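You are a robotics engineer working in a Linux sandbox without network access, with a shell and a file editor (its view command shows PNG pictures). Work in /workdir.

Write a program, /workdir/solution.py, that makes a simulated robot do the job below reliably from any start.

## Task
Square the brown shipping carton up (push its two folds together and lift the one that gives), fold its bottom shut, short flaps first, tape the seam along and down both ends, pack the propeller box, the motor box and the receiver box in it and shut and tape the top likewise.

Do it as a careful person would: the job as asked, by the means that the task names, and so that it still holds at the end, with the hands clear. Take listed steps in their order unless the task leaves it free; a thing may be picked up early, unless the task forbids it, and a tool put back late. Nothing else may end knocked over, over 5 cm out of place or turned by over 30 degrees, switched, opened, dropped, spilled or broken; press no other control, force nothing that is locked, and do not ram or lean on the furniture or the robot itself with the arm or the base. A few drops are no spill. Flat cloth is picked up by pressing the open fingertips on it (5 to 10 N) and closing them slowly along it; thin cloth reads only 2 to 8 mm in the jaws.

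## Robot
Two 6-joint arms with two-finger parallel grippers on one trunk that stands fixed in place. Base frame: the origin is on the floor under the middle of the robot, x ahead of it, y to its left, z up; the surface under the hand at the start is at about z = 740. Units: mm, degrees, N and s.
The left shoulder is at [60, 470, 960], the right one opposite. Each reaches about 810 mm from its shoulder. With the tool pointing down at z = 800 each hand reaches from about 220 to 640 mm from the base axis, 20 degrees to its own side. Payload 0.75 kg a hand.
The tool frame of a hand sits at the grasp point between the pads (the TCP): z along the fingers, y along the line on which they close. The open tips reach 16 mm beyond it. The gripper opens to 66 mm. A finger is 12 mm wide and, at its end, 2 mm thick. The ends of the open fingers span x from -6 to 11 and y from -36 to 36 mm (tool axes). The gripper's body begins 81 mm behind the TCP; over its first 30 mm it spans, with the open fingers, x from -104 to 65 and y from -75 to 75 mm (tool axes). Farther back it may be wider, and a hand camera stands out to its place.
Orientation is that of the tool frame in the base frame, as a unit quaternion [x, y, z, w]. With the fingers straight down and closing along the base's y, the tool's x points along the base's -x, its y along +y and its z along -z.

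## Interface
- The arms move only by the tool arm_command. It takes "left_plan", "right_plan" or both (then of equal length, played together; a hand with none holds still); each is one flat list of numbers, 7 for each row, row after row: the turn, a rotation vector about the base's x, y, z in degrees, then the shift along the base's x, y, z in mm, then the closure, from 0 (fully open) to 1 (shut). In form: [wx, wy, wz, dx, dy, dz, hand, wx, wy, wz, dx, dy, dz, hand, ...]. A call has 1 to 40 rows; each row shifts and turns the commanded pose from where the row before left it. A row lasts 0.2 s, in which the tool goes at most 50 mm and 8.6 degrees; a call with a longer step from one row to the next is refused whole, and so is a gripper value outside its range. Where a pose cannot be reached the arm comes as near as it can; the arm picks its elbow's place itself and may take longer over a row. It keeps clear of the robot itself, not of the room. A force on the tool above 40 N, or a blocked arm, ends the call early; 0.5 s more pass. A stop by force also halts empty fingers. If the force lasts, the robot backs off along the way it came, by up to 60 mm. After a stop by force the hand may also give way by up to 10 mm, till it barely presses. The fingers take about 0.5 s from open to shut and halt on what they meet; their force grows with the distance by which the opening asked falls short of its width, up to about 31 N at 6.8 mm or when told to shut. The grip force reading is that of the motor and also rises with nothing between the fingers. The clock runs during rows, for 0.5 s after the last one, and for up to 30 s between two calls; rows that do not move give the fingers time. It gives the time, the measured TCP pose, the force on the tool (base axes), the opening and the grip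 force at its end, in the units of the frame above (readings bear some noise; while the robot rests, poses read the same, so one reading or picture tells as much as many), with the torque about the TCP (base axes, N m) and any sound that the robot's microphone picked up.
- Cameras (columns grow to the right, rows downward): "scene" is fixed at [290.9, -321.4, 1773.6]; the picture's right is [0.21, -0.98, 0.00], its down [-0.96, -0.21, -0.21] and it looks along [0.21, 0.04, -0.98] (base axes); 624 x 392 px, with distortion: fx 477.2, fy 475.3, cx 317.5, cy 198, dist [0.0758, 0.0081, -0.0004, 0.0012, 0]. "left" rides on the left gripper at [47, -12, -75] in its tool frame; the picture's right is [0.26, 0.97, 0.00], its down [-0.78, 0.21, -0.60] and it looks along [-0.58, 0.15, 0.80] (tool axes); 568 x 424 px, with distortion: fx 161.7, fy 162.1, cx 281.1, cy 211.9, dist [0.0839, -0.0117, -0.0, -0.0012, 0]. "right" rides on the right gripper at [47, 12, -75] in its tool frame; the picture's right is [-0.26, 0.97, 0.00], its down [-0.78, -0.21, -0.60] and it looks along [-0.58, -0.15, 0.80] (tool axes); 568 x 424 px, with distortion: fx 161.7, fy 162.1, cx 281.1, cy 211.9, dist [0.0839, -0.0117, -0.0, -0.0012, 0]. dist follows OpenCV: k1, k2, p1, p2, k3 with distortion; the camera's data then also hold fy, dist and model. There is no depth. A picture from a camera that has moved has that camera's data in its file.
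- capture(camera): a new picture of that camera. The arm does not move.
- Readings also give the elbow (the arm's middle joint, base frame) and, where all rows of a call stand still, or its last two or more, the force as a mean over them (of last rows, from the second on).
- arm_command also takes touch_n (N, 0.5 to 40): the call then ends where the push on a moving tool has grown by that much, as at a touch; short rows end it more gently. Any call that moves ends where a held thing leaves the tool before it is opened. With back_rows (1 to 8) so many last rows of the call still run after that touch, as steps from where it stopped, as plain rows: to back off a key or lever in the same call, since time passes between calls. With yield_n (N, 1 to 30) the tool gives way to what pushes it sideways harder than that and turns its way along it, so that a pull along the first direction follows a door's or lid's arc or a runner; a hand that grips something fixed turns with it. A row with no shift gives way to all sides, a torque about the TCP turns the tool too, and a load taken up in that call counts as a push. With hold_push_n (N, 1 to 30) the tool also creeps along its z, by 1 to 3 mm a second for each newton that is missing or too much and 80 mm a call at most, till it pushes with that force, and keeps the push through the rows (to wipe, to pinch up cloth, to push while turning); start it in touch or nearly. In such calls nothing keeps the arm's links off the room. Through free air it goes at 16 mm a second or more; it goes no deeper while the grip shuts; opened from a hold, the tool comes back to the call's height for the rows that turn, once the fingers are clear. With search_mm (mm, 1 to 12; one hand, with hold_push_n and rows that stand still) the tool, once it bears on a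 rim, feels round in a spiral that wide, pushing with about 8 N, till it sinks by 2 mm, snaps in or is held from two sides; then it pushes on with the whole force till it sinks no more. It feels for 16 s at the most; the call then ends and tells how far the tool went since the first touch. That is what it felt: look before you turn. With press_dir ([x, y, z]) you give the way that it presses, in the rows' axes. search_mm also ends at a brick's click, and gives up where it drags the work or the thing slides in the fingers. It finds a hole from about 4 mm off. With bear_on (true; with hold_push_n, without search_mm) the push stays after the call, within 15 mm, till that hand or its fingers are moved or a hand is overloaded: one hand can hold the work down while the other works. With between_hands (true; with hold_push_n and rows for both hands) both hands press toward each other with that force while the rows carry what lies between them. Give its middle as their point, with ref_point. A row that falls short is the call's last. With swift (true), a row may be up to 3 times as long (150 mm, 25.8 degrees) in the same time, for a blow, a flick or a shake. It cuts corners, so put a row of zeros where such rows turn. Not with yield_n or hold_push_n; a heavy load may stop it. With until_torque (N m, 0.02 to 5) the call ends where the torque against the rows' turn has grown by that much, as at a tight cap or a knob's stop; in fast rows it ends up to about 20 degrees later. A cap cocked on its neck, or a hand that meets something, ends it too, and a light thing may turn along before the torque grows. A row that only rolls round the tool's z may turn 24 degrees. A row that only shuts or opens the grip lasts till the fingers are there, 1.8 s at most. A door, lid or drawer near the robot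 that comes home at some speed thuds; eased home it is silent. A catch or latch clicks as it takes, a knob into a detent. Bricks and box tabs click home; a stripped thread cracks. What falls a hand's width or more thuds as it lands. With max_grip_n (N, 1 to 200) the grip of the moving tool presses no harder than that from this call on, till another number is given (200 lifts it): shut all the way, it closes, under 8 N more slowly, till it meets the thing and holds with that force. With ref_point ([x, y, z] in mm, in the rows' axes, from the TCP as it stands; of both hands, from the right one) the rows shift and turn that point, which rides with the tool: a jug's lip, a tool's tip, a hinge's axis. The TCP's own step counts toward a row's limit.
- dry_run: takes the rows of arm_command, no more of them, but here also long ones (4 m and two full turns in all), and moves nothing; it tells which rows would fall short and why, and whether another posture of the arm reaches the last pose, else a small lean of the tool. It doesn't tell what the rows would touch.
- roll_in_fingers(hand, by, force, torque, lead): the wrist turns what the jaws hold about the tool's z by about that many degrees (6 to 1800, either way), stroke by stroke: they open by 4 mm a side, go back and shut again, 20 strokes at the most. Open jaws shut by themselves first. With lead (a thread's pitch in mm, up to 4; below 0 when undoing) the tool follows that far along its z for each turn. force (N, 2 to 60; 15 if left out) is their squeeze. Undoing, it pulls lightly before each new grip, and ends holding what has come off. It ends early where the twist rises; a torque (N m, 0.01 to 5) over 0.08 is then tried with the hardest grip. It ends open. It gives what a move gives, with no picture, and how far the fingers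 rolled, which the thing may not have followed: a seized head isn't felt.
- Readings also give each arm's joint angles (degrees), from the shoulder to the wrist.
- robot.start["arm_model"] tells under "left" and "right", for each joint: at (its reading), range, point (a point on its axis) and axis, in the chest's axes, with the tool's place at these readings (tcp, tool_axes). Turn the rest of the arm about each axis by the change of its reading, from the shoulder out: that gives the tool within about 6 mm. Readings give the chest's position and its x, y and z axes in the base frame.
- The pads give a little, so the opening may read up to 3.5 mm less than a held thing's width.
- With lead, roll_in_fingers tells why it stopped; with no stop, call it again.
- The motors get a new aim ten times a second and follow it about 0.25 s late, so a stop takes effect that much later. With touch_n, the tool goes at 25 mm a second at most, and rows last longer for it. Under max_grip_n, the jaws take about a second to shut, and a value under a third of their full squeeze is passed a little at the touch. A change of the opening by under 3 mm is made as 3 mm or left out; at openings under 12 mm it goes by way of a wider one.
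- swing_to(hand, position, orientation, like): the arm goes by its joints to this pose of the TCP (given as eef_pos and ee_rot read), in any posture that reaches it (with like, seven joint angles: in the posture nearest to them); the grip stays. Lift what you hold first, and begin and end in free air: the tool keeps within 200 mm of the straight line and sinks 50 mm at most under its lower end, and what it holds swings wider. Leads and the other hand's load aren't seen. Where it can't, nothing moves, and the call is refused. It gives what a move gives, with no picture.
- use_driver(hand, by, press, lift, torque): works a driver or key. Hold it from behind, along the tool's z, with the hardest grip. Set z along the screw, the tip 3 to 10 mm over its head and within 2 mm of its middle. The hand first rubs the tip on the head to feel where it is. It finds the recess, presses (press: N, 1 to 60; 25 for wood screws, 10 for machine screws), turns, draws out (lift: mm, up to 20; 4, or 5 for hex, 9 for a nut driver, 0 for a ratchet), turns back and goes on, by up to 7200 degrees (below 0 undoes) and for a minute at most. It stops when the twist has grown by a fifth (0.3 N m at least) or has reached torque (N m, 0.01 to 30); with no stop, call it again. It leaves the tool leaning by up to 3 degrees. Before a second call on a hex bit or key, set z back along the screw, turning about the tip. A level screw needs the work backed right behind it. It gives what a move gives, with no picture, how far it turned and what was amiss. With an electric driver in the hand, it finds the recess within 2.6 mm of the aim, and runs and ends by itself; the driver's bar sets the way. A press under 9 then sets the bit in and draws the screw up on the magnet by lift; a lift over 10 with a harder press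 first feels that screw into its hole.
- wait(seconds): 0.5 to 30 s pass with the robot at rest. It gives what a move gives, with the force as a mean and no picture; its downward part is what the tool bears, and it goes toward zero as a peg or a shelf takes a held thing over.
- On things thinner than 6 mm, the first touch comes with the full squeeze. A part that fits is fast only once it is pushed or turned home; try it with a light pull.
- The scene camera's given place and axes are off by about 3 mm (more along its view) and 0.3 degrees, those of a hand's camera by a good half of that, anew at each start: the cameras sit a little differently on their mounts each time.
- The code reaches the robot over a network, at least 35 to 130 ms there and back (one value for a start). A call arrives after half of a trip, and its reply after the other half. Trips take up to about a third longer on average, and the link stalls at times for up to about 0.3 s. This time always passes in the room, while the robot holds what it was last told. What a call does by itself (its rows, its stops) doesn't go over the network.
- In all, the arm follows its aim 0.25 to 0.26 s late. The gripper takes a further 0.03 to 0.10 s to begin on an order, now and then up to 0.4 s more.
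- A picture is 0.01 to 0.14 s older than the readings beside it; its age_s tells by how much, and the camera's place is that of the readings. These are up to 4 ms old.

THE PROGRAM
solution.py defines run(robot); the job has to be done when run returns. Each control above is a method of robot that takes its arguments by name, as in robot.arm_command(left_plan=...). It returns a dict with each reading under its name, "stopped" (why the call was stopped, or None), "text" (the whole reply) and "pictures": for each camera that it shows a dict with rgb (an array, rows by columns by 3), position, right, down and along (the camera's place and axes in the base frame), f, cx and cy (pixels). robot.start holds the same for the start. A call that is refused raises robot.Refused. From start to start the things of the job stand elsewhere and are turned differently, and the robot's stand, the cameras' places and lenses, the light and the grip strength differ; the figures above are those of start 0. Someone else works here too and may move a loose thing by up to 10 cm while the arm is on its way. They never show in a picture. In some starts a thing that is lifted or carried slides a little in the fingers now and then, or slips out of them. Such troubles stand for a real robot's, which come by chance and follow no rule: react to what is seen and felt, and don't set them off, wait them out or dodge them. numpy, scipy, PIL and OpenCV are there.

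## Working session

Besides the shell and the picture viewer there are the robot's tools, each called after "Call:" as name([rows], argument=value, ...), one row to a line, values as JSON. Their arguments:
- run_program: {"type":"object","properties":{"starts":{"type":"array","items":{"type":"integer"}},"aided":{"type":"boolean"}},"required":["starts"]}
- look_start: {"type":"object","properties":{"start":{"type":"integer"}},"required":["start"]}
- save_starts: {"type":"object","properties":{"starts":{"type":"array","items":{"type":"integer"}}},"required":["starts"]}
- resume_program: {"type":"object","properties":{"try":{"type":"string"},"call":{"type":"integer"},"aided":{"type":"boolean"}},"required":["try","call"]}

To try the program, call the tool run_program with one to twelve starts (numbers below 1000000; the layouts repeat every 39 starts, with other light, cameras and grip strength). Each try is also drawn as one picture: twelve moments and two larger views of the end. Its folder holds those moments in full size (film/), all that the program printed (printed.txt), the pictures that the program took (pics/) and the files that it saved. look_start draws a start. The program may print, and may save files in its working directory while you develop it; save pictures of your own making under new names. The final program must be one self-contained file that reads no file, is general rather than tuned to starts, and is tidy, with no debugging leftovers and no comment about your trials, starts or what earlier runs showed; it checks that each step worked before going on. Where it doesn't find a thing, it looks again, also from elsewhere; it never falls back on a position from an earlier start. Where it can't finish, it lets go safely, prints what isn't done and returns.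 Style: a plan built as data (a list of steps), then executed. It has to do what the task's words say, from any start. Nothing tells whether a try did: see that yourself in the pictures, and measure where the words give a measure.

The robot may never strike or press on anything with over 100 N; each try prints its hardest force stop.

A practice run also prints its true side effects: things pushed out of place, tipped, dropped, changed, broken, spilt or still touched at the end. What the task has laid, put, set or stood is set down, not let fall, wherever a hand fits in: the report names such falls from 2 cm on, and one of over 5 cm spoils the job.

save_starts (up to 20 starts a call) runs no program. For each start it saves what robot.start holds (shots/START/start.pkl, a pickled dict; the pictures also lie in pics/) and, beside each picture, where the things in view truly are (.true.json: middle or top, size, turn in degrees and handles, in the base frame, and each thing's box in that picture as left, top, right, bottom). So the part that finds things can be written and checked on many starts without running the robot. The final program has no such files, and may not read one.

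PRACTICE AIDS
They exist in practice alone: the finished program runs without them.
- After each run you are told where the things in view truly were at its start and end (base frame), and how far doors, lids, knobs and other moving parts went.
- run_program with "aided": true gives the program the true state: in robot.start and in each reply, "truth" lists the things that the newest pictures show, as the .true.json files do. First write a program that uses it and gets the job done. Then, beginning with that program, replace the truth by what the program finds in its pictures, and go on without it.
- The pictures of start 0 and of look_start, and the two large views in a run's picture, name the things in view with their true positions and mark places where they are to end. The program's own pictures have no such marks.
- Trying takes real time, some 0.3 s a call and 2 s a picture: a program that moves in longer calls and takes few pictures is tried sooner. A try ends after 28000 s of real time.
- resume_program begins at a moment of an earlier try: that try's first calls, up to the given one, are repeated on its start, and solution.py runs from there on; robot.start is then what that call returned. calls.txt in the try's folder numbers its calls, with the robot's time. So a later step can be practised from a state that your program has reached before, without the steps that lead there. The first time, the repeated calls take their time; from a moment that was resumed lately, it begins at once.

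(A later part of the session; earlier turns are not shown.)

```bash
cd /workdir; sed -n 481,960p dev/job.py
```

```text
        self.pick(name, [grip])
        yaw = self.carton[2]
        way = [box_grip(at(self.carton, TABLE) + turn(Z * yaw) @ step, yaw + 90, BOXES[name].size, *grip) for step in way]
        self.travel(left=way[0], within=4)
        body.go(left=way[1], speed=16, within=2)
        body.move(left=way[2:], speed=5)
        if norm(body["left"].p - way[-1][0]) > 10:
            raise Trouble(f"the {name} does not go down into the carton")
        self.release()
        body.move(left=way[0], speed=20)

    def packed(self, name):
        """Whether the box's colour shows inside the carton."""
        self.withdraw("left")
        kind, (x, y, yaw) = BOXES[name], self.see_carton()[:3]
        inside = (abs((MAP - [x, y]) @ turn(Z * yaw)[:2, :2]) < [LONG / 2, SHORT / 2]).all(2)
        coloured = tint(self.eyes.look().plan(TABLE + 60), kind.hue) > kind.faintest + 0.05
        print('    packed', (coloured & inside).sum() * CELL ** 2 / (kind.size[0] * kind.size[1]), self.robot.truth.get(name))  #D
        return (coloured & inside).sum() * CELL ** 2 > 0.25 * kind.size[0] * kind.size[1]

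    # ------------------------------------------------------------ squaring up

    def place_blank(self):
        """Drag the flat carton to where both hands reach it."""
        self.carton = None
        body, goal = self.body, self.station("flat")
        for _ in range(4):
            if apart(self.see_blank(), goal) < 14:
                return
            places, solids = np.linspace(self.flat, goal, 5), self.obstacles()
            ways = [[pressing(at(place, TABLE + 12) + turn(Z * place[2]) @ [100, 25, 0], place[2] + swing, lean) for place in places]
                    for lean in (10, 0, 20, 30) for swing in (90, 110, 130, 70, 50)]
            way = max(ways, key=lambda way: min(20, *(room("right", p, R, solids) for p, R, _ in way)))
            p, R, grip = way[0]
            self.travel(right=(p + 60 * Z, R, grip))
            body.go(right=(p + 10 * Z,), speed=18, within=4)
            body.move(right=[(p,), (p, None, None, -10 * Z)], speed=5)
            rise, push = (body["right"].p[2] - p[2]) * Z, 4 * unit(way[-1][0] - p) - 10 * Z
            body.move(right=[(p + rise, R, None, push) for p, R, _ in way], speed=14)
            body.move(right=[body.shift("right", 0, None, NO_PUSH), body.shift("right", 60 * Z)], speed=20)
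            self.flat = goal
            self.withdraw("right")
        raise Trouble("the flat carton does not follow the fingers")

    def opening_grips(self, x, y, yaw, rise, lift, angle, back_bend, front_bend, pull):
        axes = carton_axes(yaw, rise)
        u, n, h = axes.T
        k, s = cs(angle)
        across = SHORT * (k * u + s * h)
        origin = at(A([x + self.ahead / 2, y, 0]) - across / 2, TABLE + lift + (HINGE_LONG + FLAP) * cs(rise)[1])
        hinge = origin - HINGE_LONG * n
        front = flap_grip(hinge + FRONT_AT * u + 2 * h, axes, -1, front_bend, FRONT_FAN, PINCH)
        back = flap_grip(hinge + (BACK_AT - SHORT) * u + across + 5 * h, axes, 1, back_bend, BACK_FAN, PINCH)
        force = pull * (k * h - s * u)
        return (*front, None, -force), (*back, None, force)

    def catch_flap(self):
        """Hold the flat carton down, and get a finger under the flap of the wall that lies uppermost."""
        body = self.body
        origin, axes = at(self.flat, TABLE), carton_axes(self.flat[2])
        u, n, _ = axes.T
        spot, hold, _ = reaching("left", origin + 125 * u + 15 * n + 12 * Z)
        hinge = origin + BACK_AT * u - HINGE_LONG * n + 11 * Z
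        R = flap_grip(hinge, axes, 1, 62, BACK_FAN, 0)[1]
        near_tip = TIP * R[:, 2] + SPAN / 2 * R[:, 1]
        start = at(hinge - (FLAP + 7) * n - near_tip, TABLE + lowest(R))
        body.go(left=(spot + 90 * Z, hold, 0), right=(start + 110 * Z, R, 0), by_joints=True, within=9)
        body.go(left=(spot + 10 * Z,), right=(start + 10 * Z,), within=4)
        body.move(left=[(spot,), (spot, None, None, -15 * Z)], right=[(start,), (start, None, None, -3 * Z)], speed=6)
        start[2] = body["right"].p[2]
        body.move(left=(None, None, None, -15 * Z - 2 * n),
                  right=[(start + 2 * Z, None, None, NO_PUSH), (start + 8 * n + 3.5 * Z,), (start + 10 * n + 5 * Z, None, None, 3 * n)], speed=4)
        for bend, depth in ((10, 6), (25, 8), (40, 10), (55, 12), (66, 14)):
            k, s = cs(bend)
            edge = hinge + FLAP * (s * Z - k * n)
            push = 2.5 * (k * n - s * Z) + min(4, bend / 7) * (k * Z + s * n)
            body.move(left=(None, None, None, -15 * Z - (push @ n) * n), right=(edge + depth * R[:, 2] - near_tip, None, None, push), speed=9)
        p, R = flap_grip(hinge, axes, 1, 62, BACK_FAN, PINCH)
        body.move(right=(p, R, 1), speed=9, hold=2)
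        self.robot.tr()  #D
        if body["right"].width < 1.5:
            raise Trouble("the flap slipped off the finger")

    def pull_open(self):
        """Raise the carton by that flap, take the opposite one, draw the walls apart and stand it on end."""
        body = self.body
        back_off = level(SHOULDER["left"] - body["left"].p)
        body.move(left=[body.shift("left", 0, None, NO_PUSH), body.shift("left", 30 * Z + 30 * back_off),
                        body.shift("left", 150 * Z + 130 * back_off)], right=body.shift("right", 0, None, NO_PUSH))
        (p, R, *_), back = self.opening_grips(345, -85, -88, 45, 2, 2, 42, 0, 0)
        body.go(left=(p - 150 * R[:, 2], R, 0.45), by_joints=True, within=9)
        body.go(right=back, speed=20)
        body.go(left=(p - 55 * R[:, 2], R, 0.45))
        body.go(left=(p,), speed=12)
        body.move(left=(None, None, 1), hold=3)
        if min(body[hand].width for hand in HANDS) < 1.5:
            raise Trouble("the hands do not hold both flaps")
        stages = [self.opening_grips(*stage) for stage in (
            (338, -82, -92, 50, 10, 10, 35, 0, 1), (335, -80, -97, 55, 16, 20, 30, 0, 2), (335, -80, -105, 64, 20, 33, 27, 3, 3),
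            (335, -80, -112, 72, 20, 45, 25, 5, 3), (340, -75, -121, 82, 20, 58, 22, 8, 3), (350, -70, -131, 90, 18, 75, 20, 10, 3),
            (360, -65, -142, 90, 18, 92, 20, 12, 3), (365, -60, -148, 90, 18, 104, 20, 12, 3), (370, -55, -140, 90, 16, 88, 20, 6, 1),
            (375, -50, -131, 90, 12, 74, 20, 2, 0), (375, -50, -131, 90, 1, 74, 20, 2, 0))]
        for part in (stages[:8], stages[8:]):
            body.move(left=[front for front, _ in part], right=[back for _, back in part], speed=12)
            self.robot.tr()  #D
        self.carton = A([375 + self.ahead / 2, -50, -131, 66, 0, 0, -23, 0])
        body.move(left=(None, None, 0.5), right=(None, None, 0.5), hold=3)
        body.move(**{hand: body.shift(hand, -45 * body[hand].R[:, 2]) for hand in HANDS}, speed=15)
        body.go(**AWAY, by_joints=True, within=99)

    def stands(self):
        guess = A([375, -50, -131, 60, 0, 0, -23, 0.0]) if self.carton is None else self.carton
        fit = find_carton(self.eyes.look(), guess, (20, 20, 8, 10, 8, 8, 8, 8), False)
        print('   stands', fit.values, round(fit.share, 2))  #D
        self.carton = fit.values if fit.share > 0.55 else None
        return self.carton is not None

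    def fold_grips(self, middle, diagonal, angle, depth, width, push):
        k, s = cs(angle)
        across = A([LONG + SHORT * k, SHORT * s])
        e, bisector = heading(diagonal), heading(diagonal - bearing(across) + angle / 2)
        grips = {}
        for hand, side in SIDE.items():
            R = leaning(side * bisector, 65, np.cross(side * bisector, Z))
            tips = at(middle, TABLE + FLAP + HINGE_LONG) - side * (e * norm(across) / 2 - depth * bisector)
            grips[hand] = tips - TIP * R[:, 2], R, 1 - width / SPAN, side * push * e
        return grips

    def push_folds(self):
        """Push the two folds together, past square, till the carton springs back to square."""
        body, end, goal = self.body, self.station("short flaps") + 36 * Z, 137
        for attempt in range(4):
            x, y, yaw, rest = self.carton[:4]
            if rest > 89.5:
                break
            k, s = cs(rest)
            start = A([x, y, yaw + bearing([LONG + SHORT * k, SHORT * s])])
            width = 24 + (rest - 63) * 0.6
            if attempt == 0:
                body.go(**self.fold_grips(start, start[2], rest, -45, width, 0), by_joints=True, within=5)
            body.go(**self.fold_grips(start, start[2], rest, -8, width, 0), speed=15, within=3)
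            stages = []
            for share in np.linspace(0, 1, 6):
                angle = rest + share * (goal - rest)
                k, s = cs(angle)
                force = min(550, 16 * (angle - rest)) * math.hypot(LONG + SHORT * k, SHORT * s) / (LONG * SHORT * s)
                k, s = cs(angle / 2)
                reach, place = width / 2 / cs(rest / 2)[1] + share, start + share * (end - start)
                stages.append(self.fold_grips(place, place[2], angle, reach * k - 8, 2 * reach * s, force))
            body.move(**together(stages), speed=8)
            self.robot.tr()  #D
            body.move(**self.fold_grips(end, end[2], 88, -10, 48, 0), speed=10)
            body.go(**self.fold_grips(end, end[2], 88, -45, 48, 0), speed=20, within=99)
            self.carton[:4] = *end[:2], end[2] - 35, 88
            self.carton = find_carton(self.eyes.look(), self.carton, (20, 20, 8, 10, 8, 8, 8, 8), False).values
            print('   pushed', self.carton)  #D
            goal = min(goal + 91.5 - self.carton[3], 141)
        self.withdraw(*HANDS)

    def resquare(self):
        if self.carton[3] < 86:
            self.push_folds()

    def square(self):
        return 86 < self.see_carton()[3] < 98

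    # ------------------------------------------------------------ flaps

    def fold_short(self):
        """Bend both short flaps in so far that they spring back to about level."""
        body, yaw, middle = self.body, self.carton[2], self.rim_middle() - HINGE_LONG * Z
        ways = {}
        for hand, side in SIDE.items():
            inward = side * heading(yaw)
            hinge = middle - inward * LONG / 2 + HINGE_SHORT * Z + 3 * heading(yaw + 90)
            ways[hand] = []
            for bend, reach, lean in ((-12, 74, 25), (0, 74, 25), (15, 74, 25), (30, 73, 25), (45, 71, 25), (65, 66, 25), (85, 61, 25),
                                      (105, 57, 23), (130, 55, 15), (160, 55, 2)):
                k, s = cs(bend)
                normal = s * Z - k * inward
                R = leaning(inward, lean, heading(yaw - 90))
                tip = hinge + reach * (k * Z + s * inward) + (BOARD + 1 + 5.5 * abs(R[:, 0] @ normal)) * normal
                push = np.clip(bend / 35, 0, 1) * 240 / reach * (-normal - 0.6 * max(k, 0) * Z)
                ways[hand].append((tip - R @ [3.5, 0, TIP], R, 0, push))
        self.travel(**{hand: (way[0][0] + 32 * Z, way[0][1], way[0][2]) for hand, way in ways.items()})
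        body.go(**{hand: way[0] for hand, way in ways.items()}, speed=20)
        for i in range(1, 6):
            body.move(**{hand: way[i] for hand, way in ways.items()}, speed=7)
        body.move(**{hand: way[6:] for hand, way in ways.items()}, speed=9, hold=20)
        self.robot.tr()  #D
        if body.lag(*HANDS) < 16:
            self.carton[[5, 7]] = 90
        body.move(**{hand: [(*way[8][:3], way[8][3] / 2), (*way[7][:3], NO_PUSH), way[6][:3], (way[6][0] + 75 * Z,)]
                     for hand, way in ways.items()}, speed=14)

    def short_flaps_down(self):
        return self.square() and min(self.carton[[5, 7]]) > 72

    def slide(self, station):
        """Take the open carton along the table by its back flap."""
        body, goal, height, bend = self.body, self.station(station), self.rim_middle()[2], -self.carton[6]
        if bend < -20 or (norm(self.carton[:2] - goal[:2]) < 12 and abs(self.carton[2] - goal[2]) < 3.5):
            return

        def grip(place, fan, reach=72):
            x, y, yaw = place
            hinge = A([x, y, height]) + (SHORT + BOARD) / 2 * heading(yaw + 90)
            return flap_grip(hinge, carton_axes(yaw, 90), 1, bend, fan, reach)

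        places = np.linspace(self.carton[:3], goal, 5)
        fan = max(range(0, 50, 5), key=lambda fan: min(25, *(ease("right", *grip(place, fan)) for place in places)) - fan / 20)
        self.travel(right=(*grip(places[0], fan, 112), 0))
        body.go(right=grip(places[0], fan), speed=15)
        body.move(right=(None, None, 1), hold=3)
        if body["right"].width < 1.5:
            raise Trouble("the fingers missed the flap")
        body.move(right=[grip(place, fan) for place in places[1:]], speed=16)
        body.move(right=(None, None, 0.3), hold=2)
        body.move(right=grip(goal, fan, 112), speed=20)
        self.carton[:3] = goal
        if apart(self.see_carton(), goal) > 25:
            raise Trouble("the carton did not follow the hand")

    def fold_long(self):
        """Fold the long flaps down; the left hand stays on them."""
        body, rim_middle, (yaw, _, front, _, back, _) = self.body, self.rim_middle(), self.carton[2:]
        self.top, across = rim_middle + BOARD * Z, heading(yaw + 90)

        def on_flap(inward, bend, reach):
            k, s = cs(bend)
            normal = s * Z - k * inward
            return rim_middle + 42 * heading(yaw) - inward * SHORT / 2 + reach * (k * Z + s * inward) + BOARD * normal, normal

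        def left(bend, reach, force):
            spot, normal = on_flap(across, bend, reach)
            R = leaning(across, 42 + max(bend, 0) / 9, heading(yaw + 180))
            return spot + 16 * heading(yaw) + 6.5 * abs(R[:, 0] @ normal) * normal - R @ [3.5, 0, TIP], R, 0, -force * normal

        def right(bend, reach, force):
            spot, normal = on_flap(-across, bend, reach)
            R = leaning(-across, 42 - bend / 4, -across)
            return spot - R @ [3.5, 35, TIP], R, 0, -force * normal

        if min(front, back) > 82:
            hold = left(90, 97, 0)
            self.travel(left=(hold[0] + 40 * Z, *hold[1:3]))
            body.move(left=[hold, (None, None, None, -13 * Z)], speed=9)
            return
        brace, start = left(0, -14, 0), right(back - 14, 66, 0)
        self.travel(left=(brace[0] - 40 * across, *brace[1:3]), right=(start[0] + 25 * unit(across + Z * (back > 0)), *start[1:3]))
        body.go(left=(brace[0] - 6 * across,), right=start, speed=20)
        body.move(left=brace, right=right(back - 3, 66, 0), speed=5)
        steps = [(back + 15, 66, 2.5), (back + 30, 66, 4.5)] * (back < 0)
        steps += [step for step in ((35, 64, 5.5), (55, 62, 6), (75, 59, 6.5), (90, 57, 7)) if step[0] > back - 5]
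        for part in filter(None, (steps[:3], steps[3:])):
            body.move(left=[left(0, -14, force * cs(bend)[0]) for bend, _, force in part], right=[right(*step) for step in part], speed=9)
        hook, steps = right(90, 57, 10), [(15, 70, 2.5), (30, 70, 5), (45, 72, 5.5), (58, 80, 5), (70, 89, 4.5), (81, 95, 4.5), (90, 97, 5)]
        reach = np.interp(front, *np.transpose(steps)[:2])
        clear = [left(0, 90, 0)] * (front > 20)
        body.move(left=[(brace[0] - 22 * across,), *clear, left(front - 14, reach, 0)], right=hook, speed=14)
        steps = [(front, reach, 0)] + [step for step in steps if step[0] > front - 3]
        for part in filter(None, (steps[:3], steps[3:5], steps[5:])):
            body.move(left=[left(*step) for step in part],
                      right=[(*hook[:3], hook[3] - force * cs(bend)[0] * across) for bend, _, force in part], speed=9)
            self.robot.tr()  #D
            if body.lag("left") > 22 + 99 * self.robot.fake:
                raise Trouble("the long flaps jam")
        body.move(left=(None, None, None, -13 * Z), right=(None, None, None, NO_PUSH))
        body.move(right=body.shift("right", 80 * Z + 40 * across), speed=20)
        self.carton[4:] = 90
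        self.top[:2] = self.see_carton((8, 8, 3, 2, 0, 0, 0, 0))[:2]

    # ------------------------------------------------------------ taping

    def take_gun(self):
        body, arm = self.body, self.body["right"]
        for _ in range(4):
            place = self.gun
            over = easy_gun_way(place)[0]
            self.travel(right=(*over, 0), within=5)
            if apart(place, self.see_gun("right")) < 20 and norm(arm.p - over[0]) < 20:
                break
        else:
            raise Trouble("the tape gun does not lie still")
        way = easy_gun_way(self.gun)
        body.go(right=way[0], speed=12)
        body.go(right=way[1], speed=12)
        body.move(right=(None, None, 1), hold=4)
        if not 17 < arm.width < 30:
            raise Trouble("the fingers missed the gun's handle")
        arm.weight, arm.point = (-GUN_TOOL.T @ GUN_GRIP, 6 * Z), GUN_TOOL.T @ (ROLLER - GUN_GRIP)
        self.loads["right"], self.slip = [placed(GUN, -GUN_TOOL.T @ GUN_GRIP, GUN_TOOL.T)], np.zeros(6)
        self.gun_home = self.gun_home or (self.gun, way)
        body.move(right=way[2:], speed=9)
        self.feel_gun()

    def feel_gun(self):
        """See how the gun sits in the fingers. Returns where its roller is."""
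        arm, view = self.body["right"], self.eyes.look("right")

        def pose(slip):
            axes = arm.R @ (turn(slip[3:]) @ GUN_TOOL).T
            return arm.p - axes @ (GUN_GRIP + slip[:3]), axes

        slip, share = match_gun(view, pose, self.slip, A([8, 1.5, 6, 4, 10, 5.0]), (40, 25, 12, 6, 3, 2))
        if share > 0.15:
            self.slip = slip
        p, axes = pose(self.slip)
        self.robot.gun(p, axes, slip, share)  #D
        return p + axes @ ROLLER

    def roller_at(self, along, up, pitch, forward_push=0, upward_push=0):
        travel = heading(self.carton[2])
        roller = self.top + along * travel + up * Z + self.drift * np.cross(Z, travel)
        pose = gun_pose(roller, travel, pitch, GUN_GRIP + self.slip[:3], turn(self.slip[3:]) @ GUN_TOOL)
        return *pose, None, forward_push * travel + upward_push * Z

    def roll(self, way):
        """Lead the roller along a way, keeping it on the seam."""
        for step in way:
            self.body.move(right=self.roller_at(*step), speed=8)
            self.drift -= 0.6 * (self.feel_gun() - self.top) @ heading(self.carton[2] + 90)

    def tape(self):
        """Up the far end, along the seam and down the near end in one stroke, while the left hand holds the carton."""
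        body, along, across, self.drift = self.body, heading(self.carton[2]), heading(self.carton[2] + 90), 0
        p, R, *_ = self.roller_at(-160, -43, 88)
        self.travel(right=(p + 130 * across + 40 * Z, R))
        body.go(right=(p,), speed=20, within=3)
        self.feel_gun()
        body.go(right=self.roller_at(-146, -43, 88), speed=8)
        self.roll(START_WALL)
        aside = -66 * across - 30 * along
        body.move(left=[body.shift("left", *step) for step in (
            (0, None, NO_PUSH), (18 * Z,), (18 * Z + aside,), (aside,), (aside, None, -14 * Z))], speed=14)
        self.roll(SEAM + END_WALL)
        for step in CUT:
            self.roll([step])
            if body.heard[-1:] == ["snap"]:
                break
        p, R, *_ = self.roller_at(160, 50, 50)
        body.move(right=[self.roller_at(160, -30, 55), (p, R), (p + 130 * across + 20 * Z,)], speed=14)
        body.move(left=[body.shift("left", 0, None, NO_PUSH), body.shift("left", 60 * Z + aside / 2)], speed=20)

    def return_gun(self):
        body, (place, way) = self.body, self.gun_home
        self.travel(right=way[-1])
        body.move(right=way[-2:0:-1], speed=9)
        self.unload("right")
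        self.gun, self.gun_home = place, None
        body.move(right=(None, None, 0.2), hold=3)
        body.move(right=way[0], speed=15)

    def sealed(self):
        """Whether the long flaps stay shut and the tape shows along the seam and down both ends."""
        if min(self.see_carton()[[4, 6]]) < 78:
            return False
        top, along, across = self.rim_middle() + BOARD * Z, heading(self.carton[2]), heading(self.carton[2] + 90)
        shares = [taped(self.eyes.look(), top - 110 * along, along, across, 220)]
        for hand, side in SIDE.items():
            edge = top + side * (LONG / 2 + BOARD) * along
            seen = []
            for pose in wall_lookouts(hand, self.eyes.mounts[hand], edge - 25 * Z, side * along, self.obstacles())[:9:4]:
                if min(shares) > 0.7 and max(seen, default=0) <= 0.7:
                    self.travel(**{hand: (*pose, 0)}, within=99)
                    seen.append(taped(self.eyes.look(hand), edge - 14 * Z, -Z, across, 20))
            shares.append(max(seen, default=1))
            self.withdraw(hand)
        print('    sealed', shares, self.robot.truth.get('red tape gun'))  #D
        return min(shares) > 0.7

    # ------------------------------------------------------------ turning over

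    def turn_over(self):
        """Lift the carton between both hands, roll it over and set it down on its bottom."""
        body, place = self.body, self.carton[:3]
        station, end = self.station("turning"), self.station("packing")
        self.travel(**wall_grips(place, 856, 0, gap=40))
        body.go(**wall_grips(place, 856, 0, gap=6), speed=12)
        body.move(**together([wall_grips(place, 856, 0), wall_grips(place, 856, 0, 10)]), speed=3, hold=1)
        if body.lag(*HANDS) > 14 + 99 * self.robot.fake:
            raise Trouble("the carton is not between the hands")
        body.move(**together([wall_grips(place, 885, 0, 10), wall_grips(station, 930, 0, 10)]), speed=14)
        body.move(**together([wall_grips(station, 930, roll, 10) for roll in range(15, 181, 15)]), speed=16)
        self.robot.tr()  #D
        self.upright, self.carton = True, A([*end, 180 - self.carton[3], 0, 0, 0, 0])
        body.move(**together([wall_grips(end, 840, 180, 10), wall_grips(end, 813, 180, 10)]), speed=10)
        body.move(**together([wall_grips(end, 813, 180), wall_grips(end, 822, 180, gap=40)]), speed=10)

    def turned(self):
        return self.square() and self.upright

    def spread_flaps(self):
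        """Bend the long top flaps outward, to make way for the hand."""
        body, yaw, stages = self.body, self.carton[2], []
        for bend, reach, lean in ((-20, 68, 28), (-4, 68, 26), (13, 68, 24), (30, 66, 20), (45, 64, 16), (62, 62, 14)):
            k, s = cs(bend)
            stages.append({})
            for hand, side in SIDE.items():
                outward = -side * heading(yaw + 90)
                normal, R = s * Z - k * outward, leaning(-outward, lean, np.cross(outward, Z))
                tip = self.rim_middle() + BOARD * Z + SHORT / 2 * outward + reach * (k * Z + s * outward)
                push = -np.clip(bend / 30, 0, 1) * 330 / reach * normal
                stages[-1][hand] = tip + 6 * abs(R[:, 0] @ normal) * normal - R @ [3.5, 0, TIP], R, 0, push
        self.travel(**{hand: (p + 45 * Z, R, 0) for hand, (p, R, *_) in stages[0].items()})
        body.go(**stages[0], speed=15)
        body.move(**together(stages[1:]), speed=9, hold=3)
        body.move(**{hand: [(*stages[3][hand][:3], NO_PUSH), stages[1][hand], (stages[1][hand][0] + 45 * Z,)] for hand in HANDS}, speed=14)
        self.carton[[4, 6]] = -31

    def flaps_spread(self):
        return max(self.see_carton()[[4, 6]]) < -18


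# ---------------------------------------------------------------- the plan

# A stage is a list of steps and a check, each given as a method of Job with its arguments.
# A stage without a check is made of steps that raise Trouble where they fail.
Stage = namedtuple("Stage", "title steps check")
SHORT_FLAPS = [(Job.slide, "short flaps"), (Job.fold_short,)]
SEAL = [(Job.slide, "seam"), (Job.fold_long,), (Job.take_gun,), (Job.tape,), (Job.return_gun,)]
PLAN = [
    Stage("calibrate the arms", [(Job.calibrate,)], None),
    Stage("find the things", [(Job.survey,)], None),
    Stage("set the boxes aside", [(Job.clear_table,)], (Job.table_clear,)),
    Stage("open the flat carton", [(Job.place_blank,), (Job.catch_flap,), (Job.pull_open,)], (Job.stands,)),
    Stage("square the carton up", [(Job.push_folds,)], (Job.square,)),
    Stage("fold the bottom's short flaps", [(Job.resquare,), *SHORT_FLAPS], (Job.short_flaps_down,)),
    Stage("shut and tape the bottom", SEAL, (Job.sealed,)),
    Stage("turn the carton over", [(Job.turn_over,)], (Job.turned,)),
    Stage("spread the top's long flaps", [(Job.spread_flaps,)], (Job.flaps_spread,)),
    *(Stage(f"pack the {name}", [(Job.slide, "packing"), (Job.pack, name)], (Job.packed, name)) for name in PACKING),
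    Stage("fold the top's short flaps", SHORT_FLAPS, (Job.short_flaps_down,)),
    Stage("shut and tape the top", SEAL, (Job.sealed,)),
]
TRIES = 4


def perform(job, stage):
    """Do a stage till its check holds, TRIES times at most."""
    def call(method, *arguments):
        print('==', method.__name__, *arguments)  #D
        return method(job, *arguments)

    troubled = False
    for _ in range(TRIES):
        try:
            if troubled:
                job.recover()
                if stage.check and call(*stage.check):
                    return True
            troubled = False
            for step in stage.steps:
                call(*step)
            if not stage.check or call(*stage.check):
                return True
            print(f"{stage.title}: it did not work")
        except (Trouble, job.robot.Refused) as trouble:
            print(f"{stage.title}: {trouble}")
            troubled = True
    return False


def run(robot):
    job = Job(robot)
    for index, stage in enumerate(PLAN):
        if not perform(job, stage):
            with suppress(Trouble, robot.Refused):
                job.recover()
            print("Not done:", "; ".join(left.title for left in PLAN[index:]))
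            return
        print("Done:", stage.title)
```

```bash
cd /workdir; cat dev/eye.py
```

```text
from core import *  #D

LONG, SHORT, FLAP, BOARD = 240.0, 170.0, 86.5, 3.5
HINGE_LONG, HINGE_SHORT, TAPE = 50.5, 47.0, 48

# ---------------------------------------------------------------- pictures


class View:
    """A picture with its camera. axes: columns right, down, along."""

    def __init__(self, picture):
        self.rgb = A(picture["rgb"], np.float32)
        self.place = A(picture["position"], float)
        self.axes = Rotation.from_matrix(np.column_stack([picture[k] for k in ("right", "down", "along")])).as_matrix()
        self.lens = A([[picture["f"], 0, picture["cx"]], [0, picture["fy"], picture["cy"]], [0, 0, 1]])
        self.dist = A(picture["dist"], float)
        cast = np.log(cv2.blur(self.rgb, (3, 3)) + 8)
        cast -= cast.mean(2, keepdims=True)
        plain = cast[(self.rgb.min(2) > 70) & (self.rgb.max(2) < 245) & (np.ptp(cast, axis=2) < 0.3)]
        if len(plain) > 500:
            self.rgb /= np.exp(np.median(plain, 0))

    def pixels(self, points, error=np.zeros(6)):
        """Where points show, the camera being off by error (shift, then turn)."""
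        local = (points - self.place - error[:3]) @ turn(error[3:]) @ self.axes
        x, y = local[:, :2].T / np.maximum(local[:, 2], 1e-3)
        k1, k2, p1, p2, _ = self.dist
        r2 = np.minimum(x * x + y * y, 5.0)
        k = 1 + k1 * r2 + k2 * r2 * r2
        bent = np.column_stack([x * k + 2 * p1 * x * y + p2 * (r2 + 2 * x * x), y * k + p1 * (r2 + 2 * y * y) + 2 * p2 * x * y])
        return bent * self.lens[[0, 1], [0, 1]] + self.lens[:2, 2]

    def within(self, pixels, margin=0):
        return ((pixels >= margin) & (pixels <= A(self.rgb.shape[1::-1]) - 1 - margin)).all(-1)

    def sample(self, pixels, image=None):
        flat = pixels.reshape(len(pixels), -1, 2).astype(np.float32)
        values = cv2.remap(self.rgb if image is None else image, flat, None, cv2.INTER_LINEAR, borderMode=cv2.BORDER_REPLICATE)
        return values.reshape(*pixels.shape[:-1], -1)

    def shift(self, error):
        self.place, self.axes = self.place + error[:3], turn(error[3:]) @ self.axes

    def colours(self, grid):
        """What the picture shows at a grid of points; black where they lie outside it."""
        pixels = self.pixels(grid.reshape(-1, 3)).reshape(*grid.shape[:2], 2)
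        return self.sample(pixels) * self.within(pixels)[..., None]

    def plan(self, z):
        """The picture as a map of the plane at this height, on the points of MAP."""
        return self.colours(np.dstack([MAP, np.full(MAP.shape[:2], z)]))


CELL = 4
MAP = np.dstack(np.meshgrid(np.arange(80, 840, CELL), np.arange(-860, 560, CELL), indexing="ij")).astype(float)


def best_rectangle(score, length, width, yaws):
    """Middle, yaw and worth of the rectangle that holds the most of a map's score and has the least round it."""
    reach = int(math.hypot(length, width) / 2 / CELL) + 4
    grid = CELL * np.dstack(np.mgrid[-reach:reach + 1, -reach:reach + 1])
    best = None, None, -1
    for yaw in yaws:
        beyond = (abs(grid @ turn(Z * yaw)[:2, :2]) - [length / 2, width / 2]).max(2)
        inside, border = beyond < 0, (beyond > 2) & (beyond < 14)
        worth = cv2.filter2D(score.astype(np.float32), -1, inside / inside.sum() - 0.5 * border / border.sum(),
                             borderType=cv2.BORDER_CONSTANT)
        if worth.max() > best[2]:
            best = MAP.reshape(-1, 2)[worth.argmax()], yaw, worth.max()
    return best


def warmth(rgb):
    return (rgb[..., 0] - rgb[..., 2]) / (rgb[..., 0] + rgb[..., 2] + 40)


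def brown(rgb):
    """1 for card, 0 for what is grey."""
    return np.clip(warmth(rgb) / 0.2, 0, 1.2)


def dark(rgb):
    return np.clip((120 - rgb.mean(-1)) / 60, 0, 1)


# A solid is an array of four rows: a corner and the three edges that leave it.

def entry(solids, origin, rays):
    """How far along each ray the first solid is met, in ray lengths."""
    inverses = np.linalg.inv(solids[:, 1:])
    start = np.einsum("si,sij->sj", origin - solids[:, 0], inverses)
    with np.errstate(divide="ignore", invalid="ignore"):
        pace = 1 / np.einsum("ri,sij->rsj", rays, inverses)
        low, high = -start * pace, (1 - start) * pace
    near, far = np.minimum(low, high).max(2), np.maximum(low, high).min(2)
    return np.where((near < far) & (far > 0), near, np.inf).min(1)


def rim(solids, spacing):
    """Samples along the long edges of solids: which solid, the weights of its rows, and the edge's row."""
    samples = []
    for s, solid in enumerate(solids):
        for row in (1, 2, 3):
            count = round(norm(solid[row]) / spacing)
            for corner in ((0, 0), (0, 1), (1, 0), (1, 1)):
                samples += [(s, row, 1, *np.insert(A(corner, float), row - 1, (i + 0.5) / count)) for i in range(count)]
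    samples = A(samples)
    return samples[:, 0].astype(int), samples[:, 2:], samples[:, 1].astype(int)


def block(*spans):
    """The solid between the given ends on x, y and z."""
    low, high = A(spans, float).T
    return np.vstack([low, np.diag(high - low)])


FURNITURE = A([block((-500, 172), (-900, 900), (0, 835)), block((-500, 1500), (-1500, 1500), (0, TABLE))])


def placed(solids, p, R):
    return solids @ R.T + p * A([[1], [0], [0], [0]])


def skin(solids, spacing=16):
    index, weights, _ = rim(solids, spacing)
    return np.einsum("ni,nij->nj", weights, solids[index])


def distance(points, solids):
    lengths = norm(solids[:, 1:], axis=2)
    local = np.einsum("psj,sij->psi", points[:, None] - solids[:, 0], solids[:, 1:] / lengths[..., None])
    return norm(np.maximum(np.maximum(-local, local - lengths), 0), axis=2).min()


def seek(view, error, points, along, outward, colour, window, darkest=0.3):
    """Look across an edge, at each of its points, for where the colour ends: which were found, their pixels and normals."""
    pixels = view.pixels(points, error)
    tangent = view.pixels(points + along, error) - pixels
    tangent /= norm(tangent, axis=1, keepdims=True)
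    normal = tangent[:, ::-1] * [1, -1]
    normal *= np.sign(((view.pixels(points + outward, error) - pixels) * normal).sum(1, keepdims=True))
    offsets = np.arange(-window - 3, window + 3.5, 0.5)
    across = pixels[:, None] + offsets[:, None] * normal[:, None]
    rgb = view.sample(across[:, :, None] + A([-3, -1, 1, 3])[:, None] * tangent[:, None, None]).mean(2)
    fit = colour(rgb)
    drop = (fit[:, 1:-11] + fit[:, 3:-9] - fit[:, 9:-3] - fit[:, 11:-1]) / 2
    best = (drop * (1 - 0.4 * (offsets[6:-6] / window) ** 2)).argmax(1)
    n = np.arange(len(points))
    near = rgb[n[:, None], best[:, None] + np.arange(13)]
    inner, outer = near[:, 1], near[:, 11]
    step = inner - outer
    share = ((near[:, 2:11] - outer[:, None]) * step[:, None]).sum(2) / ((step ** 2).sum(1)[:, None] + 1)
    offset = offsets[best + 6] + (np.clip(share, 0, 1).sum(1) - 4.5) / 2
    good = (drop[n, best] > 0.4) & (outer.mean(1) >= darkest * inner.mean(1))
    return good, (pixels + offset[:, None] * normal)[good], normal[good]


def outline(view, error, solids, samples, colour, window, hiding=None):
    """Find the solids' outline in a picture: the samples found, their pixels and normals, and how many were sought."""
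    index, weights, row = samples
    points = np.einsum("ni,nij->nj", weights, solids[index])
    along = solids[index, row] / norm(solids[index, row], axis=1, keepdims=True)
    origin = view.place + error[:3]
    rays = points - origin
    side = np.cross(rays, along)
    side *= 0.6 / np.maximum(norm(side, axis=1, keepdims=True), 1e-6)
    plus, minus = (np.isfinite(entry(solids, origin, rays + sign * side)) for sign in (1, -1))
    side[plus] *= -1
    pixels = view.pixels(points, error)
    ahead = rays @ view.axes[:, 2] > 0.4 * norm(rays, axis=1)
    keep = (plus != minus) & ahead & view.within(pixels, 4)
    keep &= ~np.isfinite(entry(solids, origin, rays + side * norm(rays, axis=1, keepdims=True) * 5 / view.lens[0, 0]))
    if hiding is not None:
        keep &= entry(hiding, origin, rays) > 1
    keep = np.flatnonzero(keep)
    if not len(keep):
        return keep, np.zeros((0, 2)), np.zeros((0, 2)), 0
    good, seen, normal = seek(view, error, points[keep], along[keep], side[keep], colour, window)
    return keep[good], seen, normal, len(keep)


Fit = namedtuple("Fit", "values share errors edges")


def match(shape, guess, spread, views, colour=brown, windows=(14, 10, 6, 4, 3, 2), spacing=9, hiding=None):
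    """Fit shape(values) to its outline in views, each given as (view, how far its camera may be off in mm and degrees).

    Returns the values, the cameras' errors and the share of the outline that fits."""
    count = len(guess)
    prior = np.r_[guess, np.zeros(6 * len(views))]
    sigma = np.r_[spread, np.repeat([doubt for _, *doubt in views], 3)] + 1e-6
    state, samples = prior.copy(), rim(shape(prior[:count]), spacing)
    for window in windows:
        errors, solids = state[count:].reshape(-1, 6), shape(state[:count])
        found = [outline(view, error, solids, samples, colour, window, hiding) for (view, *_), error in zip(views, errors)]

        def misses(x):
            solids = shape(x[:count])
            return np.concatenate([
                ((view.pixels(np.einsum("ni,nij->nj", samples[1][k], solids[samples[0][k]]), error) - seen) * normal).sum(1)
                for (view, *_), error, (k, seen, normal, _) in zip(views, x[count:].reshape(-1, 6), found)])

        miss = misses(state)
        loose = np.flatnonzero(sigma > 1e-3)
        slopes = np.column_stack([(misses(state + 0.05 * np.eye(len(state))[i]) - miss) / 0.05 for i in loose])
        step = np.zeros(len(loose))
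        for scale in np.geomspace(window, max(window / 6, 0.6), 6):
            weight = 1 / (1 + ((miss + slopes @ step) / scale) ** 2) ** 2 / (2 * max(scale, 1)) ** 2
            normal_matrix = (slopes.T * weight) @ slopes + np.diag(sigma[loose] ** -2)
            step = -np.linalg.solve(normal_matrix, slopes.T @ (weight * miss) + ((state - prior) / sigma ** 2)[loose])
        state[loose] += step
    miss = miss + slopes @ step
    edges = [(np.einsum("ni,nij->nj", samples[1][k], solids[samples[0][k]]), seen, normal) for k, seen, normal, _ in found]
    return Fit(state[:count], (abs(miss) < 1.2).sum() / max(40, sum(f[3] for f in found)), state[count:].reshape(-1, 6), edges)


# ---------------------------------------------------------------- the carton

def carton_axes(yaw, rise=0):
    """Columns: along the front wall, bottom to top, front to back. rise lifts the bottom end."""
    u = heading(yaw)
    return turn(-rise * u) @ np.column_stack([u, np.cross(Z, u), Z])


def carton(origin, axes, angle, bottom=(0, 0, 0, 0), top=(0, 0, 0, 0)):
    """The twelve boards. origin is the middle of the front wall's outer face; flaps: front, right, back, left, folded inward."""
    k, s = cs(angle)
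    corners = A([[-120, 0, 0], [120, 0, 0], [120 + SHORT * k, 0, SHORT * s], [-120 + SHORT * k, 0, SHORT * s]]) + BOARD * Z
    boards = []
    for i, (start, end) in enumerate(zip(corners, np.roll(corners, -1, 0))):
        along, half = unit(end - start), (HINGE_LONG, HINGE_SHORT)[i % 2]
        inward = np.cross(along, Y)
        boards.append([start - half * Y, end - start, 2 * half * Y, -BOARD * inward])
        for sign, fold in ((-1, bottom[i]), (1, top[i])):
            k, s = cs(fold)
            boards.append([start + 3 * along + sign * half * Y, end - start - 6 * along,
                           FLAP * (sign * k * Y + s * inward), BOARD * (sign * s * Y - k * inward)])
    boards = A(boards) @ axes.T
    boards[:, 0] += origin
    return boards


def blank(values):
    x, y, yaw = values
    return carton(A([x, y, TABLE]), carton_axes(yaw), 2)


def standing(values, shut_below=False):
    """The carton on end: its middle, yaw and wall angle, then the folds of the four flaps that point up."""
    x, y, yaw, angle, *flaps = values
    axes = carton_axes(yaw, 90)
    k, s = cs(angle)
    middle = A([x, y, TABLE + HINGE_LONG + (0 if shut_below else FLAP)])
    origin = middle - axes @ [SHORT / 2 * k, 0, SHORT / 2 * s + BOARD / 2]
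    return carton(origin, axes, angle, flaps, [90 * shut_below] * 4)


def silhouette(view, solids):
    corners = solids[:, None, 0] + A(list(product((0, 1), repeat=3))) @ solids[:, 1:]
    mask = np.zeros(view.rgb.shape[:2], np.uint8)
    for points in view.pixels(corners.reshape(-1, 3)).reshape(-1, 8, 2).clip(-2000, 2000):
        cv2.fillConvexPoly(mask, cv2.convexHull(points.round().astype(np.int32)), 1)
    return mask > 0


def find_carton(view, guess, spread, shut_below):
    """Fit the standing carton to a picture; if it is not where it was guessed, breed better guesses by its silhouette."""
    def shape(values):
        return standing(values, shut_below)

    def fit(start):
        return match(shape, start, spread, [(view, 0, 0)], windows=(20, 14, 10, 6, 4, 3, 2))

    first = fit(guess)
    if first.share > 0.62:
        return first
    tone, rng, brood = warmth(view.rgb), np.random.default_rng(0), guess[None]
    card = np.where((tone > 0.1) & (tone < 0.55), 1.0, -1.0 * (view.rgb.mean(2) > 60))
    for scale in np.geomspace(1, 0.06, 18):
        steps = scale * rng.normal(size=(100, 8)) * [60, 60, 25, 0 if shut_below else 20, 35, 35, 35, 35]
        brood = np.vstack([brood, brood[rng.integers(len(brood), size=100)] + steps * (rng.random((100, 8)) < 0.6)])
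        brood[:, 3:] = brood[:, 3:].clip([25, -45, -10, -45, -10], [120, 90, 95, 90, 95])
        brood = A(sorted(brood, key=lambda v: abs(v - guess)[2:].sum() - card[silhouette(view, shape(v))].sum())[:8])
    return max(first, fit(brood[0]), key=lambda result: result.share)


def taped(view, start, along, across, length):
    """The share of a line on the carton that has the two edges of a tape on either side of it."""
    s, t = np.mgrid[0:length:2, -46:47][..., None]
    rgb = np.log(cv2.blur(view.colours(start + s * along + t * across), (3, 3)) + 10)
    step = rgb[:, 9:] - rgb[:, :-9]
    return ((step[:, :-TAPE] * step[:, TAPE:]).sum(2) < -0.005).mean(0).max()


# ---------------------------------------------------------------- the cameras

# Edges of the open fingers as the right hand's camera sees them (tool axes): from, to, outward.
FINGER_EDGES = A([
    [[9.1, -36.8, 12.7], [13.8, -47.2, -10.7], X], [[-2.8, -33.4, 8.8], [-7.8, -33.3, -14.8], -X],
    [[9.9, 37.1, 9.9], [14.0, 46.8, -11.4], X], [[-2.0, 32.5, 5.2], [-4.6, 32.5, -23.1], -X],
    [[5.1, -33.2, 15.7], [2.2, -33.2, 15.7], Z], [[6.4, 32.5, 15.7], [2.8, 32.5, 15.7], Z]])


def gaps(view, error, points, seen, normal):
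    return ((view.pixels(points, error) - seen) * normal).sum(1)


def mount_error(hand, shots):
    """How far a hand's camera sits from its given place (tool axes), by where the fingers show."""
    start, end, outward = np.tile(FINGER_EDGES * [1, -1 if hand == "left" else 1, 1], (7, 1, 1)).swapaxes(0, 1)
    points = start + np.repeat(np.linspace(0, 1, 7), len(FINGER_EDGES))[:, None] * (end - start)
    shift = np.zeros(3)
    for window in (10, 5, 3):
        found = []
        for view, q in shots:
            p, R = forward(hand, q)
            good, *edge = seek(view, np.r_[R @ shift, 0, 0, 0], p + points @ R.T, (end - start) @ R.T / 20, outward @ R.T, dark, window)
            found.append((view, R, p + points[good] @ R.T, *edge))
        shift = least_squares(
            lambda x: np.concatenate([gaps(view, np.r_[R @ x, 0, 0, 0], *edge) for view, R, *edge in found] + [x / 2]),
            shift, loss="soft_l1", f_scale=0.5).x
    return shift


def joint_errors(scene, shots, flat):
    """The errors of both arms' joint readings and of the scene camera that make all views of the flat carton agree."""
    middle = A([*flat[:2], TABLE])
    found = [(None, scene, None, match(blank, flat, [0, 0, 0], [(scene, 1, 0.1)], windows=(3, 2)).edges[0])]
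    for hand in HANDS:
        for view, q in shots[hand]:
            fit = match(blank, flat, [0, 0, 0], [(view, 15, 4)], windows=(30, 22, 14, 8, 5, 3, 2))
            if fit.share > 0.4:
                found.append((hand, view, q, fit.edges[0]))
    if min(sum(entry[0] == hand for entry in found) for hand in HANDS) < 3:
        raise Trouble("the hands' cameras do not make out the flat carton")
    spread = A([1.2, 0.6, 0.6, 2.5, 2.5, 2.5] * 2 + [3, 3, 4, 0.3, 0.3, 0.3] + [20, 20, 2])

    def misses(x):
        parts = [x / spread]
        for hand, view, q, (points, *edge) in found:
            error = x[12:18]
            if hand:
                (p0, R0), (p, R) = forward(hand, q), forward(hand, q + x[6 * HANDS.index(hand):][:6])
                error = np.r_[p + R @ R0.T @ (view.place - p0) - view.place, rotvec(R @ R0.T)]
            moved = middle + (points - middle) @ turn(Z * x[20]).T + [x[18], x[19], 0]
            miss = gaps(view, error, moved, *edge)
            parts.append(np.arcsinh(2 * miss) / (8 if hand else 4))
        return np.concatenate(parts)

    result = least_squares(misses, np.zeros(len(spread)), max_nfev=40)
    print('   bundle', result.x, np.median(abs(np.sinh(result.fun[21:] * 8) / 2)), len(found))  #D
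    return {"left": result.x[:6], "right": result.x[6:12], "scene": result.x[12:18]}


class Eyes:
    def __init__(self, robot, body):
        self.robot, self.body, self.scene_error, self.mounts = robot, body, np.zeros(6), {}
        for hand in HANDS:
            view, arm = View(robot.start["pictures"][hand]), body[hand]
            self.mounts[hand] = arm.R.T @ (view.place - arm.p), arm.R.T @ view.axes

    def look(self, camera="scene"):
        view = View(self.robot.capture(camera=camera)["pictures"][camera])
        if camera == "scene":
            view.shift(self.scene_error)
        else:
            arm, (place, axes) = self.body[camera], self.mounts[camera]
            view.place, view.axes = arm.p + arm.R @ place, arm.R @ axes
        return view

    def calibrate(self, scene, shots, flat):
        for hand in HANDS:
            shift = mount_error(hand, shots[hand])
            self.mounts[hand] = self.mounts[hand][0] + shift, self.mounts[hand][1]
            for view, q in shots[hand]:
                view.place = view.place + forward(hand, q)[1] @ shift
        errors = joint_errors(scene, shots, flat)
        self.scene_error = self.scene_error + errors["scene"]
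        for hand in HANDS:
            self.body[hand].correct(errors[hand])


def table_grey(plan, middle, radius):
    """How bright the bare table is round a place on a map."""
    cells = plan[(norm(MAP - middle, axis=2) < radius) & (np.ptp(plan, axis=2) < 20) & (plan.min(2) > 60)]
    return np.percentile(cells, 60) if len(cells) else 255


def find_blank(view):
    """x, y and yaw of the flat carton's front wall, or None."""
    plan = view.plan(TABLE + 10)
    tone, hidden = warmth(plan), plan.mean(2) < 0.7 * table_grey(plan, (450, 0), 300)
    card = (tone > 0.1) & (tone < 0.42)
    middle, yaw, worth = best_rectangle(np.maximum(card, 0.4 * hidden), LONG + SHORT, 274, range(-138, -41, 3))
    fit = match(blank, [*(middle - SHORT / 2 * heading(yaw)[:2]), yaw], [15, 15, 4], [(view, 0, 0)], windows=(10, 6, 4, 3, 2),
                hiding=FURNITURE[:1])
    return fit.values if worth > 0.5 and fit.share > 0.35 else None


def table_edges(view):
    """The x of the table's near edge and the y of its left one, as far as a picture shows them."""
    light = view.plan(TABLE).mean(2)
    light = np.ma.masked_array(np.log(light + 10), light == 0)
    xs, ys = MAP[:, 0, 0], MAP[0, :, 1]

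    def steps(rises):
        return (np.ma.median(rises, 1).filled(0) > 0.07) & (rises.count(1) > 35)

    near = steps((light[2:] - light[:-2])[:, (ys > -600) & (ys < 300)])
    left = steps((light[:, :-2] - light[:, 2:])[(xs > 300) & (xs < 740)].T)
    return xs[1:-1][near & (xs[1:-1] < 340)].max(initial=190), ys[1:-1][left & (ys[1:-1] > 270)].min(initial=400)


def find_leaflet(view):
    """The middle and the yaw of the leaflet's foot, or None."""
    plan = view.plan(TABLE)
    neutral, light = np.ptp(plan, axis=2) < 0.17 * plan.mean(2), plan[..., 0]
    ahead = np.max([np.roll(light, cells, 0) for cells in (2, 3, 4)], 0)
    step = neutral & np.roll(neutral, 3, 0) & (light > 1.07 * ahead) & (ahead > 0.7 * table_grey(plan, (450, 0), 300))
    middle, yaw, worth = best_rectangle(step & (MAP[..., 0] > 450), 420, 9, range(-115, -64, 2))
    return A([middle[0] - 2.5 * CELL, middle[1], yaw]) if worth > 0.12 else None


def leaflet(foot):
    return placed(A([[[-215, 0, 0], [430, 0, 0], [0, 193, 265], [0, 53, -38.6]]]), at(foot, TABLE), turn(Z * foot[2]))


# ---------------------------------------------------------------- the boxes

Kind = namedtuple("Kind", "size hue faintest")
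BOXES = {"propeller box": Kind((140, 45, 35), (10, -1, -9), 0.45), "motor box": Kind((90, 48, 40), (-3, -1, 4), 0.08),
         "receiver box": Kind((100, 55, 30), (-4, 5, -1), 0.08)}


def tint(rgb, hue):
    """How strongly colours show a hue."""
    grey, hue = rgb.mean(-1, keepdims=True), unit(hue)
    chroma = (rgb - grey) / (grey + 25)
    return chroma @ hue - norm(np.cross(chroma, hue), axis=-1)


def parcel(size):
    """A box in its own axes, from the middle of its underside."""
    return A([block(*((-0.5, 0.5), (-0.5, 0.5), (0, 1)) * A(size)[:, None])])


def lying(size, place):
    return placed(parcel(size), at(place, TABLE), turn(Z * place[2]))


def paint(kind, grey):
    """What counts as a box's surface: its hue, or print and glare that are brighter than the table's grey."""
    return lambda rgb: np.clip(np.maximum(tint(rgb, kind.hue) / 0.2, (rgb.min(-1) / grey - 1.12) / 0.2), 0, 1)


def find_box(kind, view, last):
    """x, y and yaw of a box, and how much of its outline fits. It is sought first round where it was last."""
    length, width, height = kind.size
    plan = view.plan(TABLE + height)
    score = cv2.morphologyEx(np.clip((tint(plan, kind.hue) - kind.faintest) / 0.15, 0, 1), cv2.MORPH_CLOSE, np.ones((4, 4)))
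    score += 0.3 * (plan.max(2) == 0)
    regions = [] if last is None else [norm(MAP - last[:2], axis=2) < length / 2 + 130]
    for region in regions + [MAP[..., 1] > -350]:
        middle, yaw, worth = best_rectangle(score * region, length, width, range(0, 180, 8))
        if worth > 0.3:
            scale = view.lens[0, 0] / norm(view.place - at(middle, TABLE + height))
            fit = match(lambda place: lying(kind.size, place), [*middle, yaw], [15, 15, 10], [(view, 0, 0)],
                        paint(kind, table_grey(plan, middle, 130)), [max(2, round(scale * mm)) for mm in (24, 18, 12, 8, 5, 3)], spacing=5)
            if fit.share > 0.5:
                return fit.values, fit.share
    return None, 0


# ---------------------------------------------------------------- the tape gun

ROLL, ROLLER = A([37.5, 7.5, 0]), A([141.5, -50.5, 0])
RIM, HUB, FACE, GUN_HEIGHT = 55.0, 37.0, 24.0, TABLE + 29


def orange(rgb):
    r, g, b = np.moveaxis(rgb, -1, 0)
    return np.clip(np.minimum(g - b, 1.5 * (r - g)) / (r + 20) / 0.22, 0, 1)


def red(rgb):
    r, g, b = np.moveaxis(rgb, -1, 0)
    return np.clip((r - g - abs(g - b)) / (r + 20) / 0.35, 0, 1)


def gun_edges(eye):
    """Edges of the tape gun seen from a place, in its own axes: (points, along, outward, colour) for each kind."""
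    radial = A([heading(a) for a in range(0, 360, 6)])
    round_, toward = np.cross(Z, radial), (eye - ROLL) * [1, 1, 0]
    far = radial @ toward < RIM
    edges = [(ROLL + FACE * Z + HUB * radial, round_, -radial, orange),
             ((ROLL + FACE * Z + RIM * radial)[far], round_[far], radial[far], orange)]
    for side in (1, -1):
        if norm(toward) > RIM + 10:
            out = heading(bearing(toward) + side * math.degrees(math.acos(RIM / norm(toward))))
            edges.append((ROLL + RIM * out + np.outer(np.arange(-18, 20, 4), Z), Z, out, orange))
        corner = A([0, -17.3 + side * 10, 15.5]) if side * (eye[1] + 17) < 12 else A([0, -17 + side * 11.5, -14])
        edges.append((corner + np.outer(np.r_[-48:-28:3, -145:-50:12], X), X, side * Y, red))
    edges.append((A([-25.5, -17, 16]) + np.outer([-6, -3, 0, 3, 6], Y), Y, X, red))
    return edges


def match_gun(view, pose, values, spread, windows):
    """Fit pose(values), the gun's place and axes, to a picture. Returns the values and how much of the hub's rim fits."""
    for window in windows:
        p, R = pose(values)
        found = []
        for points, along, outward, colour in gun_edges(R.T @ (view.place - p)):
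            world = p + points @ R.T
            keep = view.within(view.pixels(world), 3) & ((world - view.place) @ view.axes[:, 2] > 20)
            along, outward = (np.broadcast_to(v, points.shape)[keep] @ R.T / 2 for v in (along, outward))
            good, *edge = seek(view, np.zeros(6), world[keep], along, outward, colour, window, 0) if keep.any() else (keep[:0], *np.zeros((2, 0, 2)))
            found.append((points[keep][good], *edge))
        points, seen, normal = map(np.concatenate, zip(*found))

        def misses(x):
            p, R = pose(x)
            return gaps(view, np.zeros(6), p + points @ R.T, seen, normal)

        scale = max(window / 4, 0.7)
        values = least_squares(lambda x: np.r_[np.arcsinh(misses(x) / scale), x / spread], values, max_nfev=12).x
    return values, (abs(misses(values)[:len(found[0][0])]) < 1.2).sum() / 60


def find_gun(view):
    """x, y and yaw of the tape gun as it lies on the table, and how well it fits."""
    plan = view.plan(GUN_HEIGHT + FACE)
    hub, _, worth = best_rectangle(cv2.erode(red(plan), np.ones((3, 3))), 50, 50, [0])
    handle = red(view.plan(GUN_HEIGHT + 10)).astype(np.float32)

    def cover(yaw):
        points = hub + ((np.outer(np.arange(-145, -30, 8), X) - 17 * Y - ROLL) @ turn(Z * yaw).T)[:, :2]
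        return view.sample((points - MAP[0, 0])[:, ::-1] / CELL, handle).mean()

    yaws = np.arange(-90, 91, 2)
    covers = A([cover(yaw) for yaw in yaws])
    yaw = np.median(yaws[covers >= 0.9 * covers.max()])
    guess = A([*(hub - (turn(Z * yaw) @ ROLL)[:2]), yaw])
    if worth < 0.3 or covers.max() < 0.3:
        return guess, 0
    change, share = match_gun(view, lambda x: (at(guess + x, GUN_HEIGHT), turn(Z * (guess + x)[2])), np.zeros(3), A([10, 10, 6]), (10, 6, 3, 2))
    return guess + change, share
```

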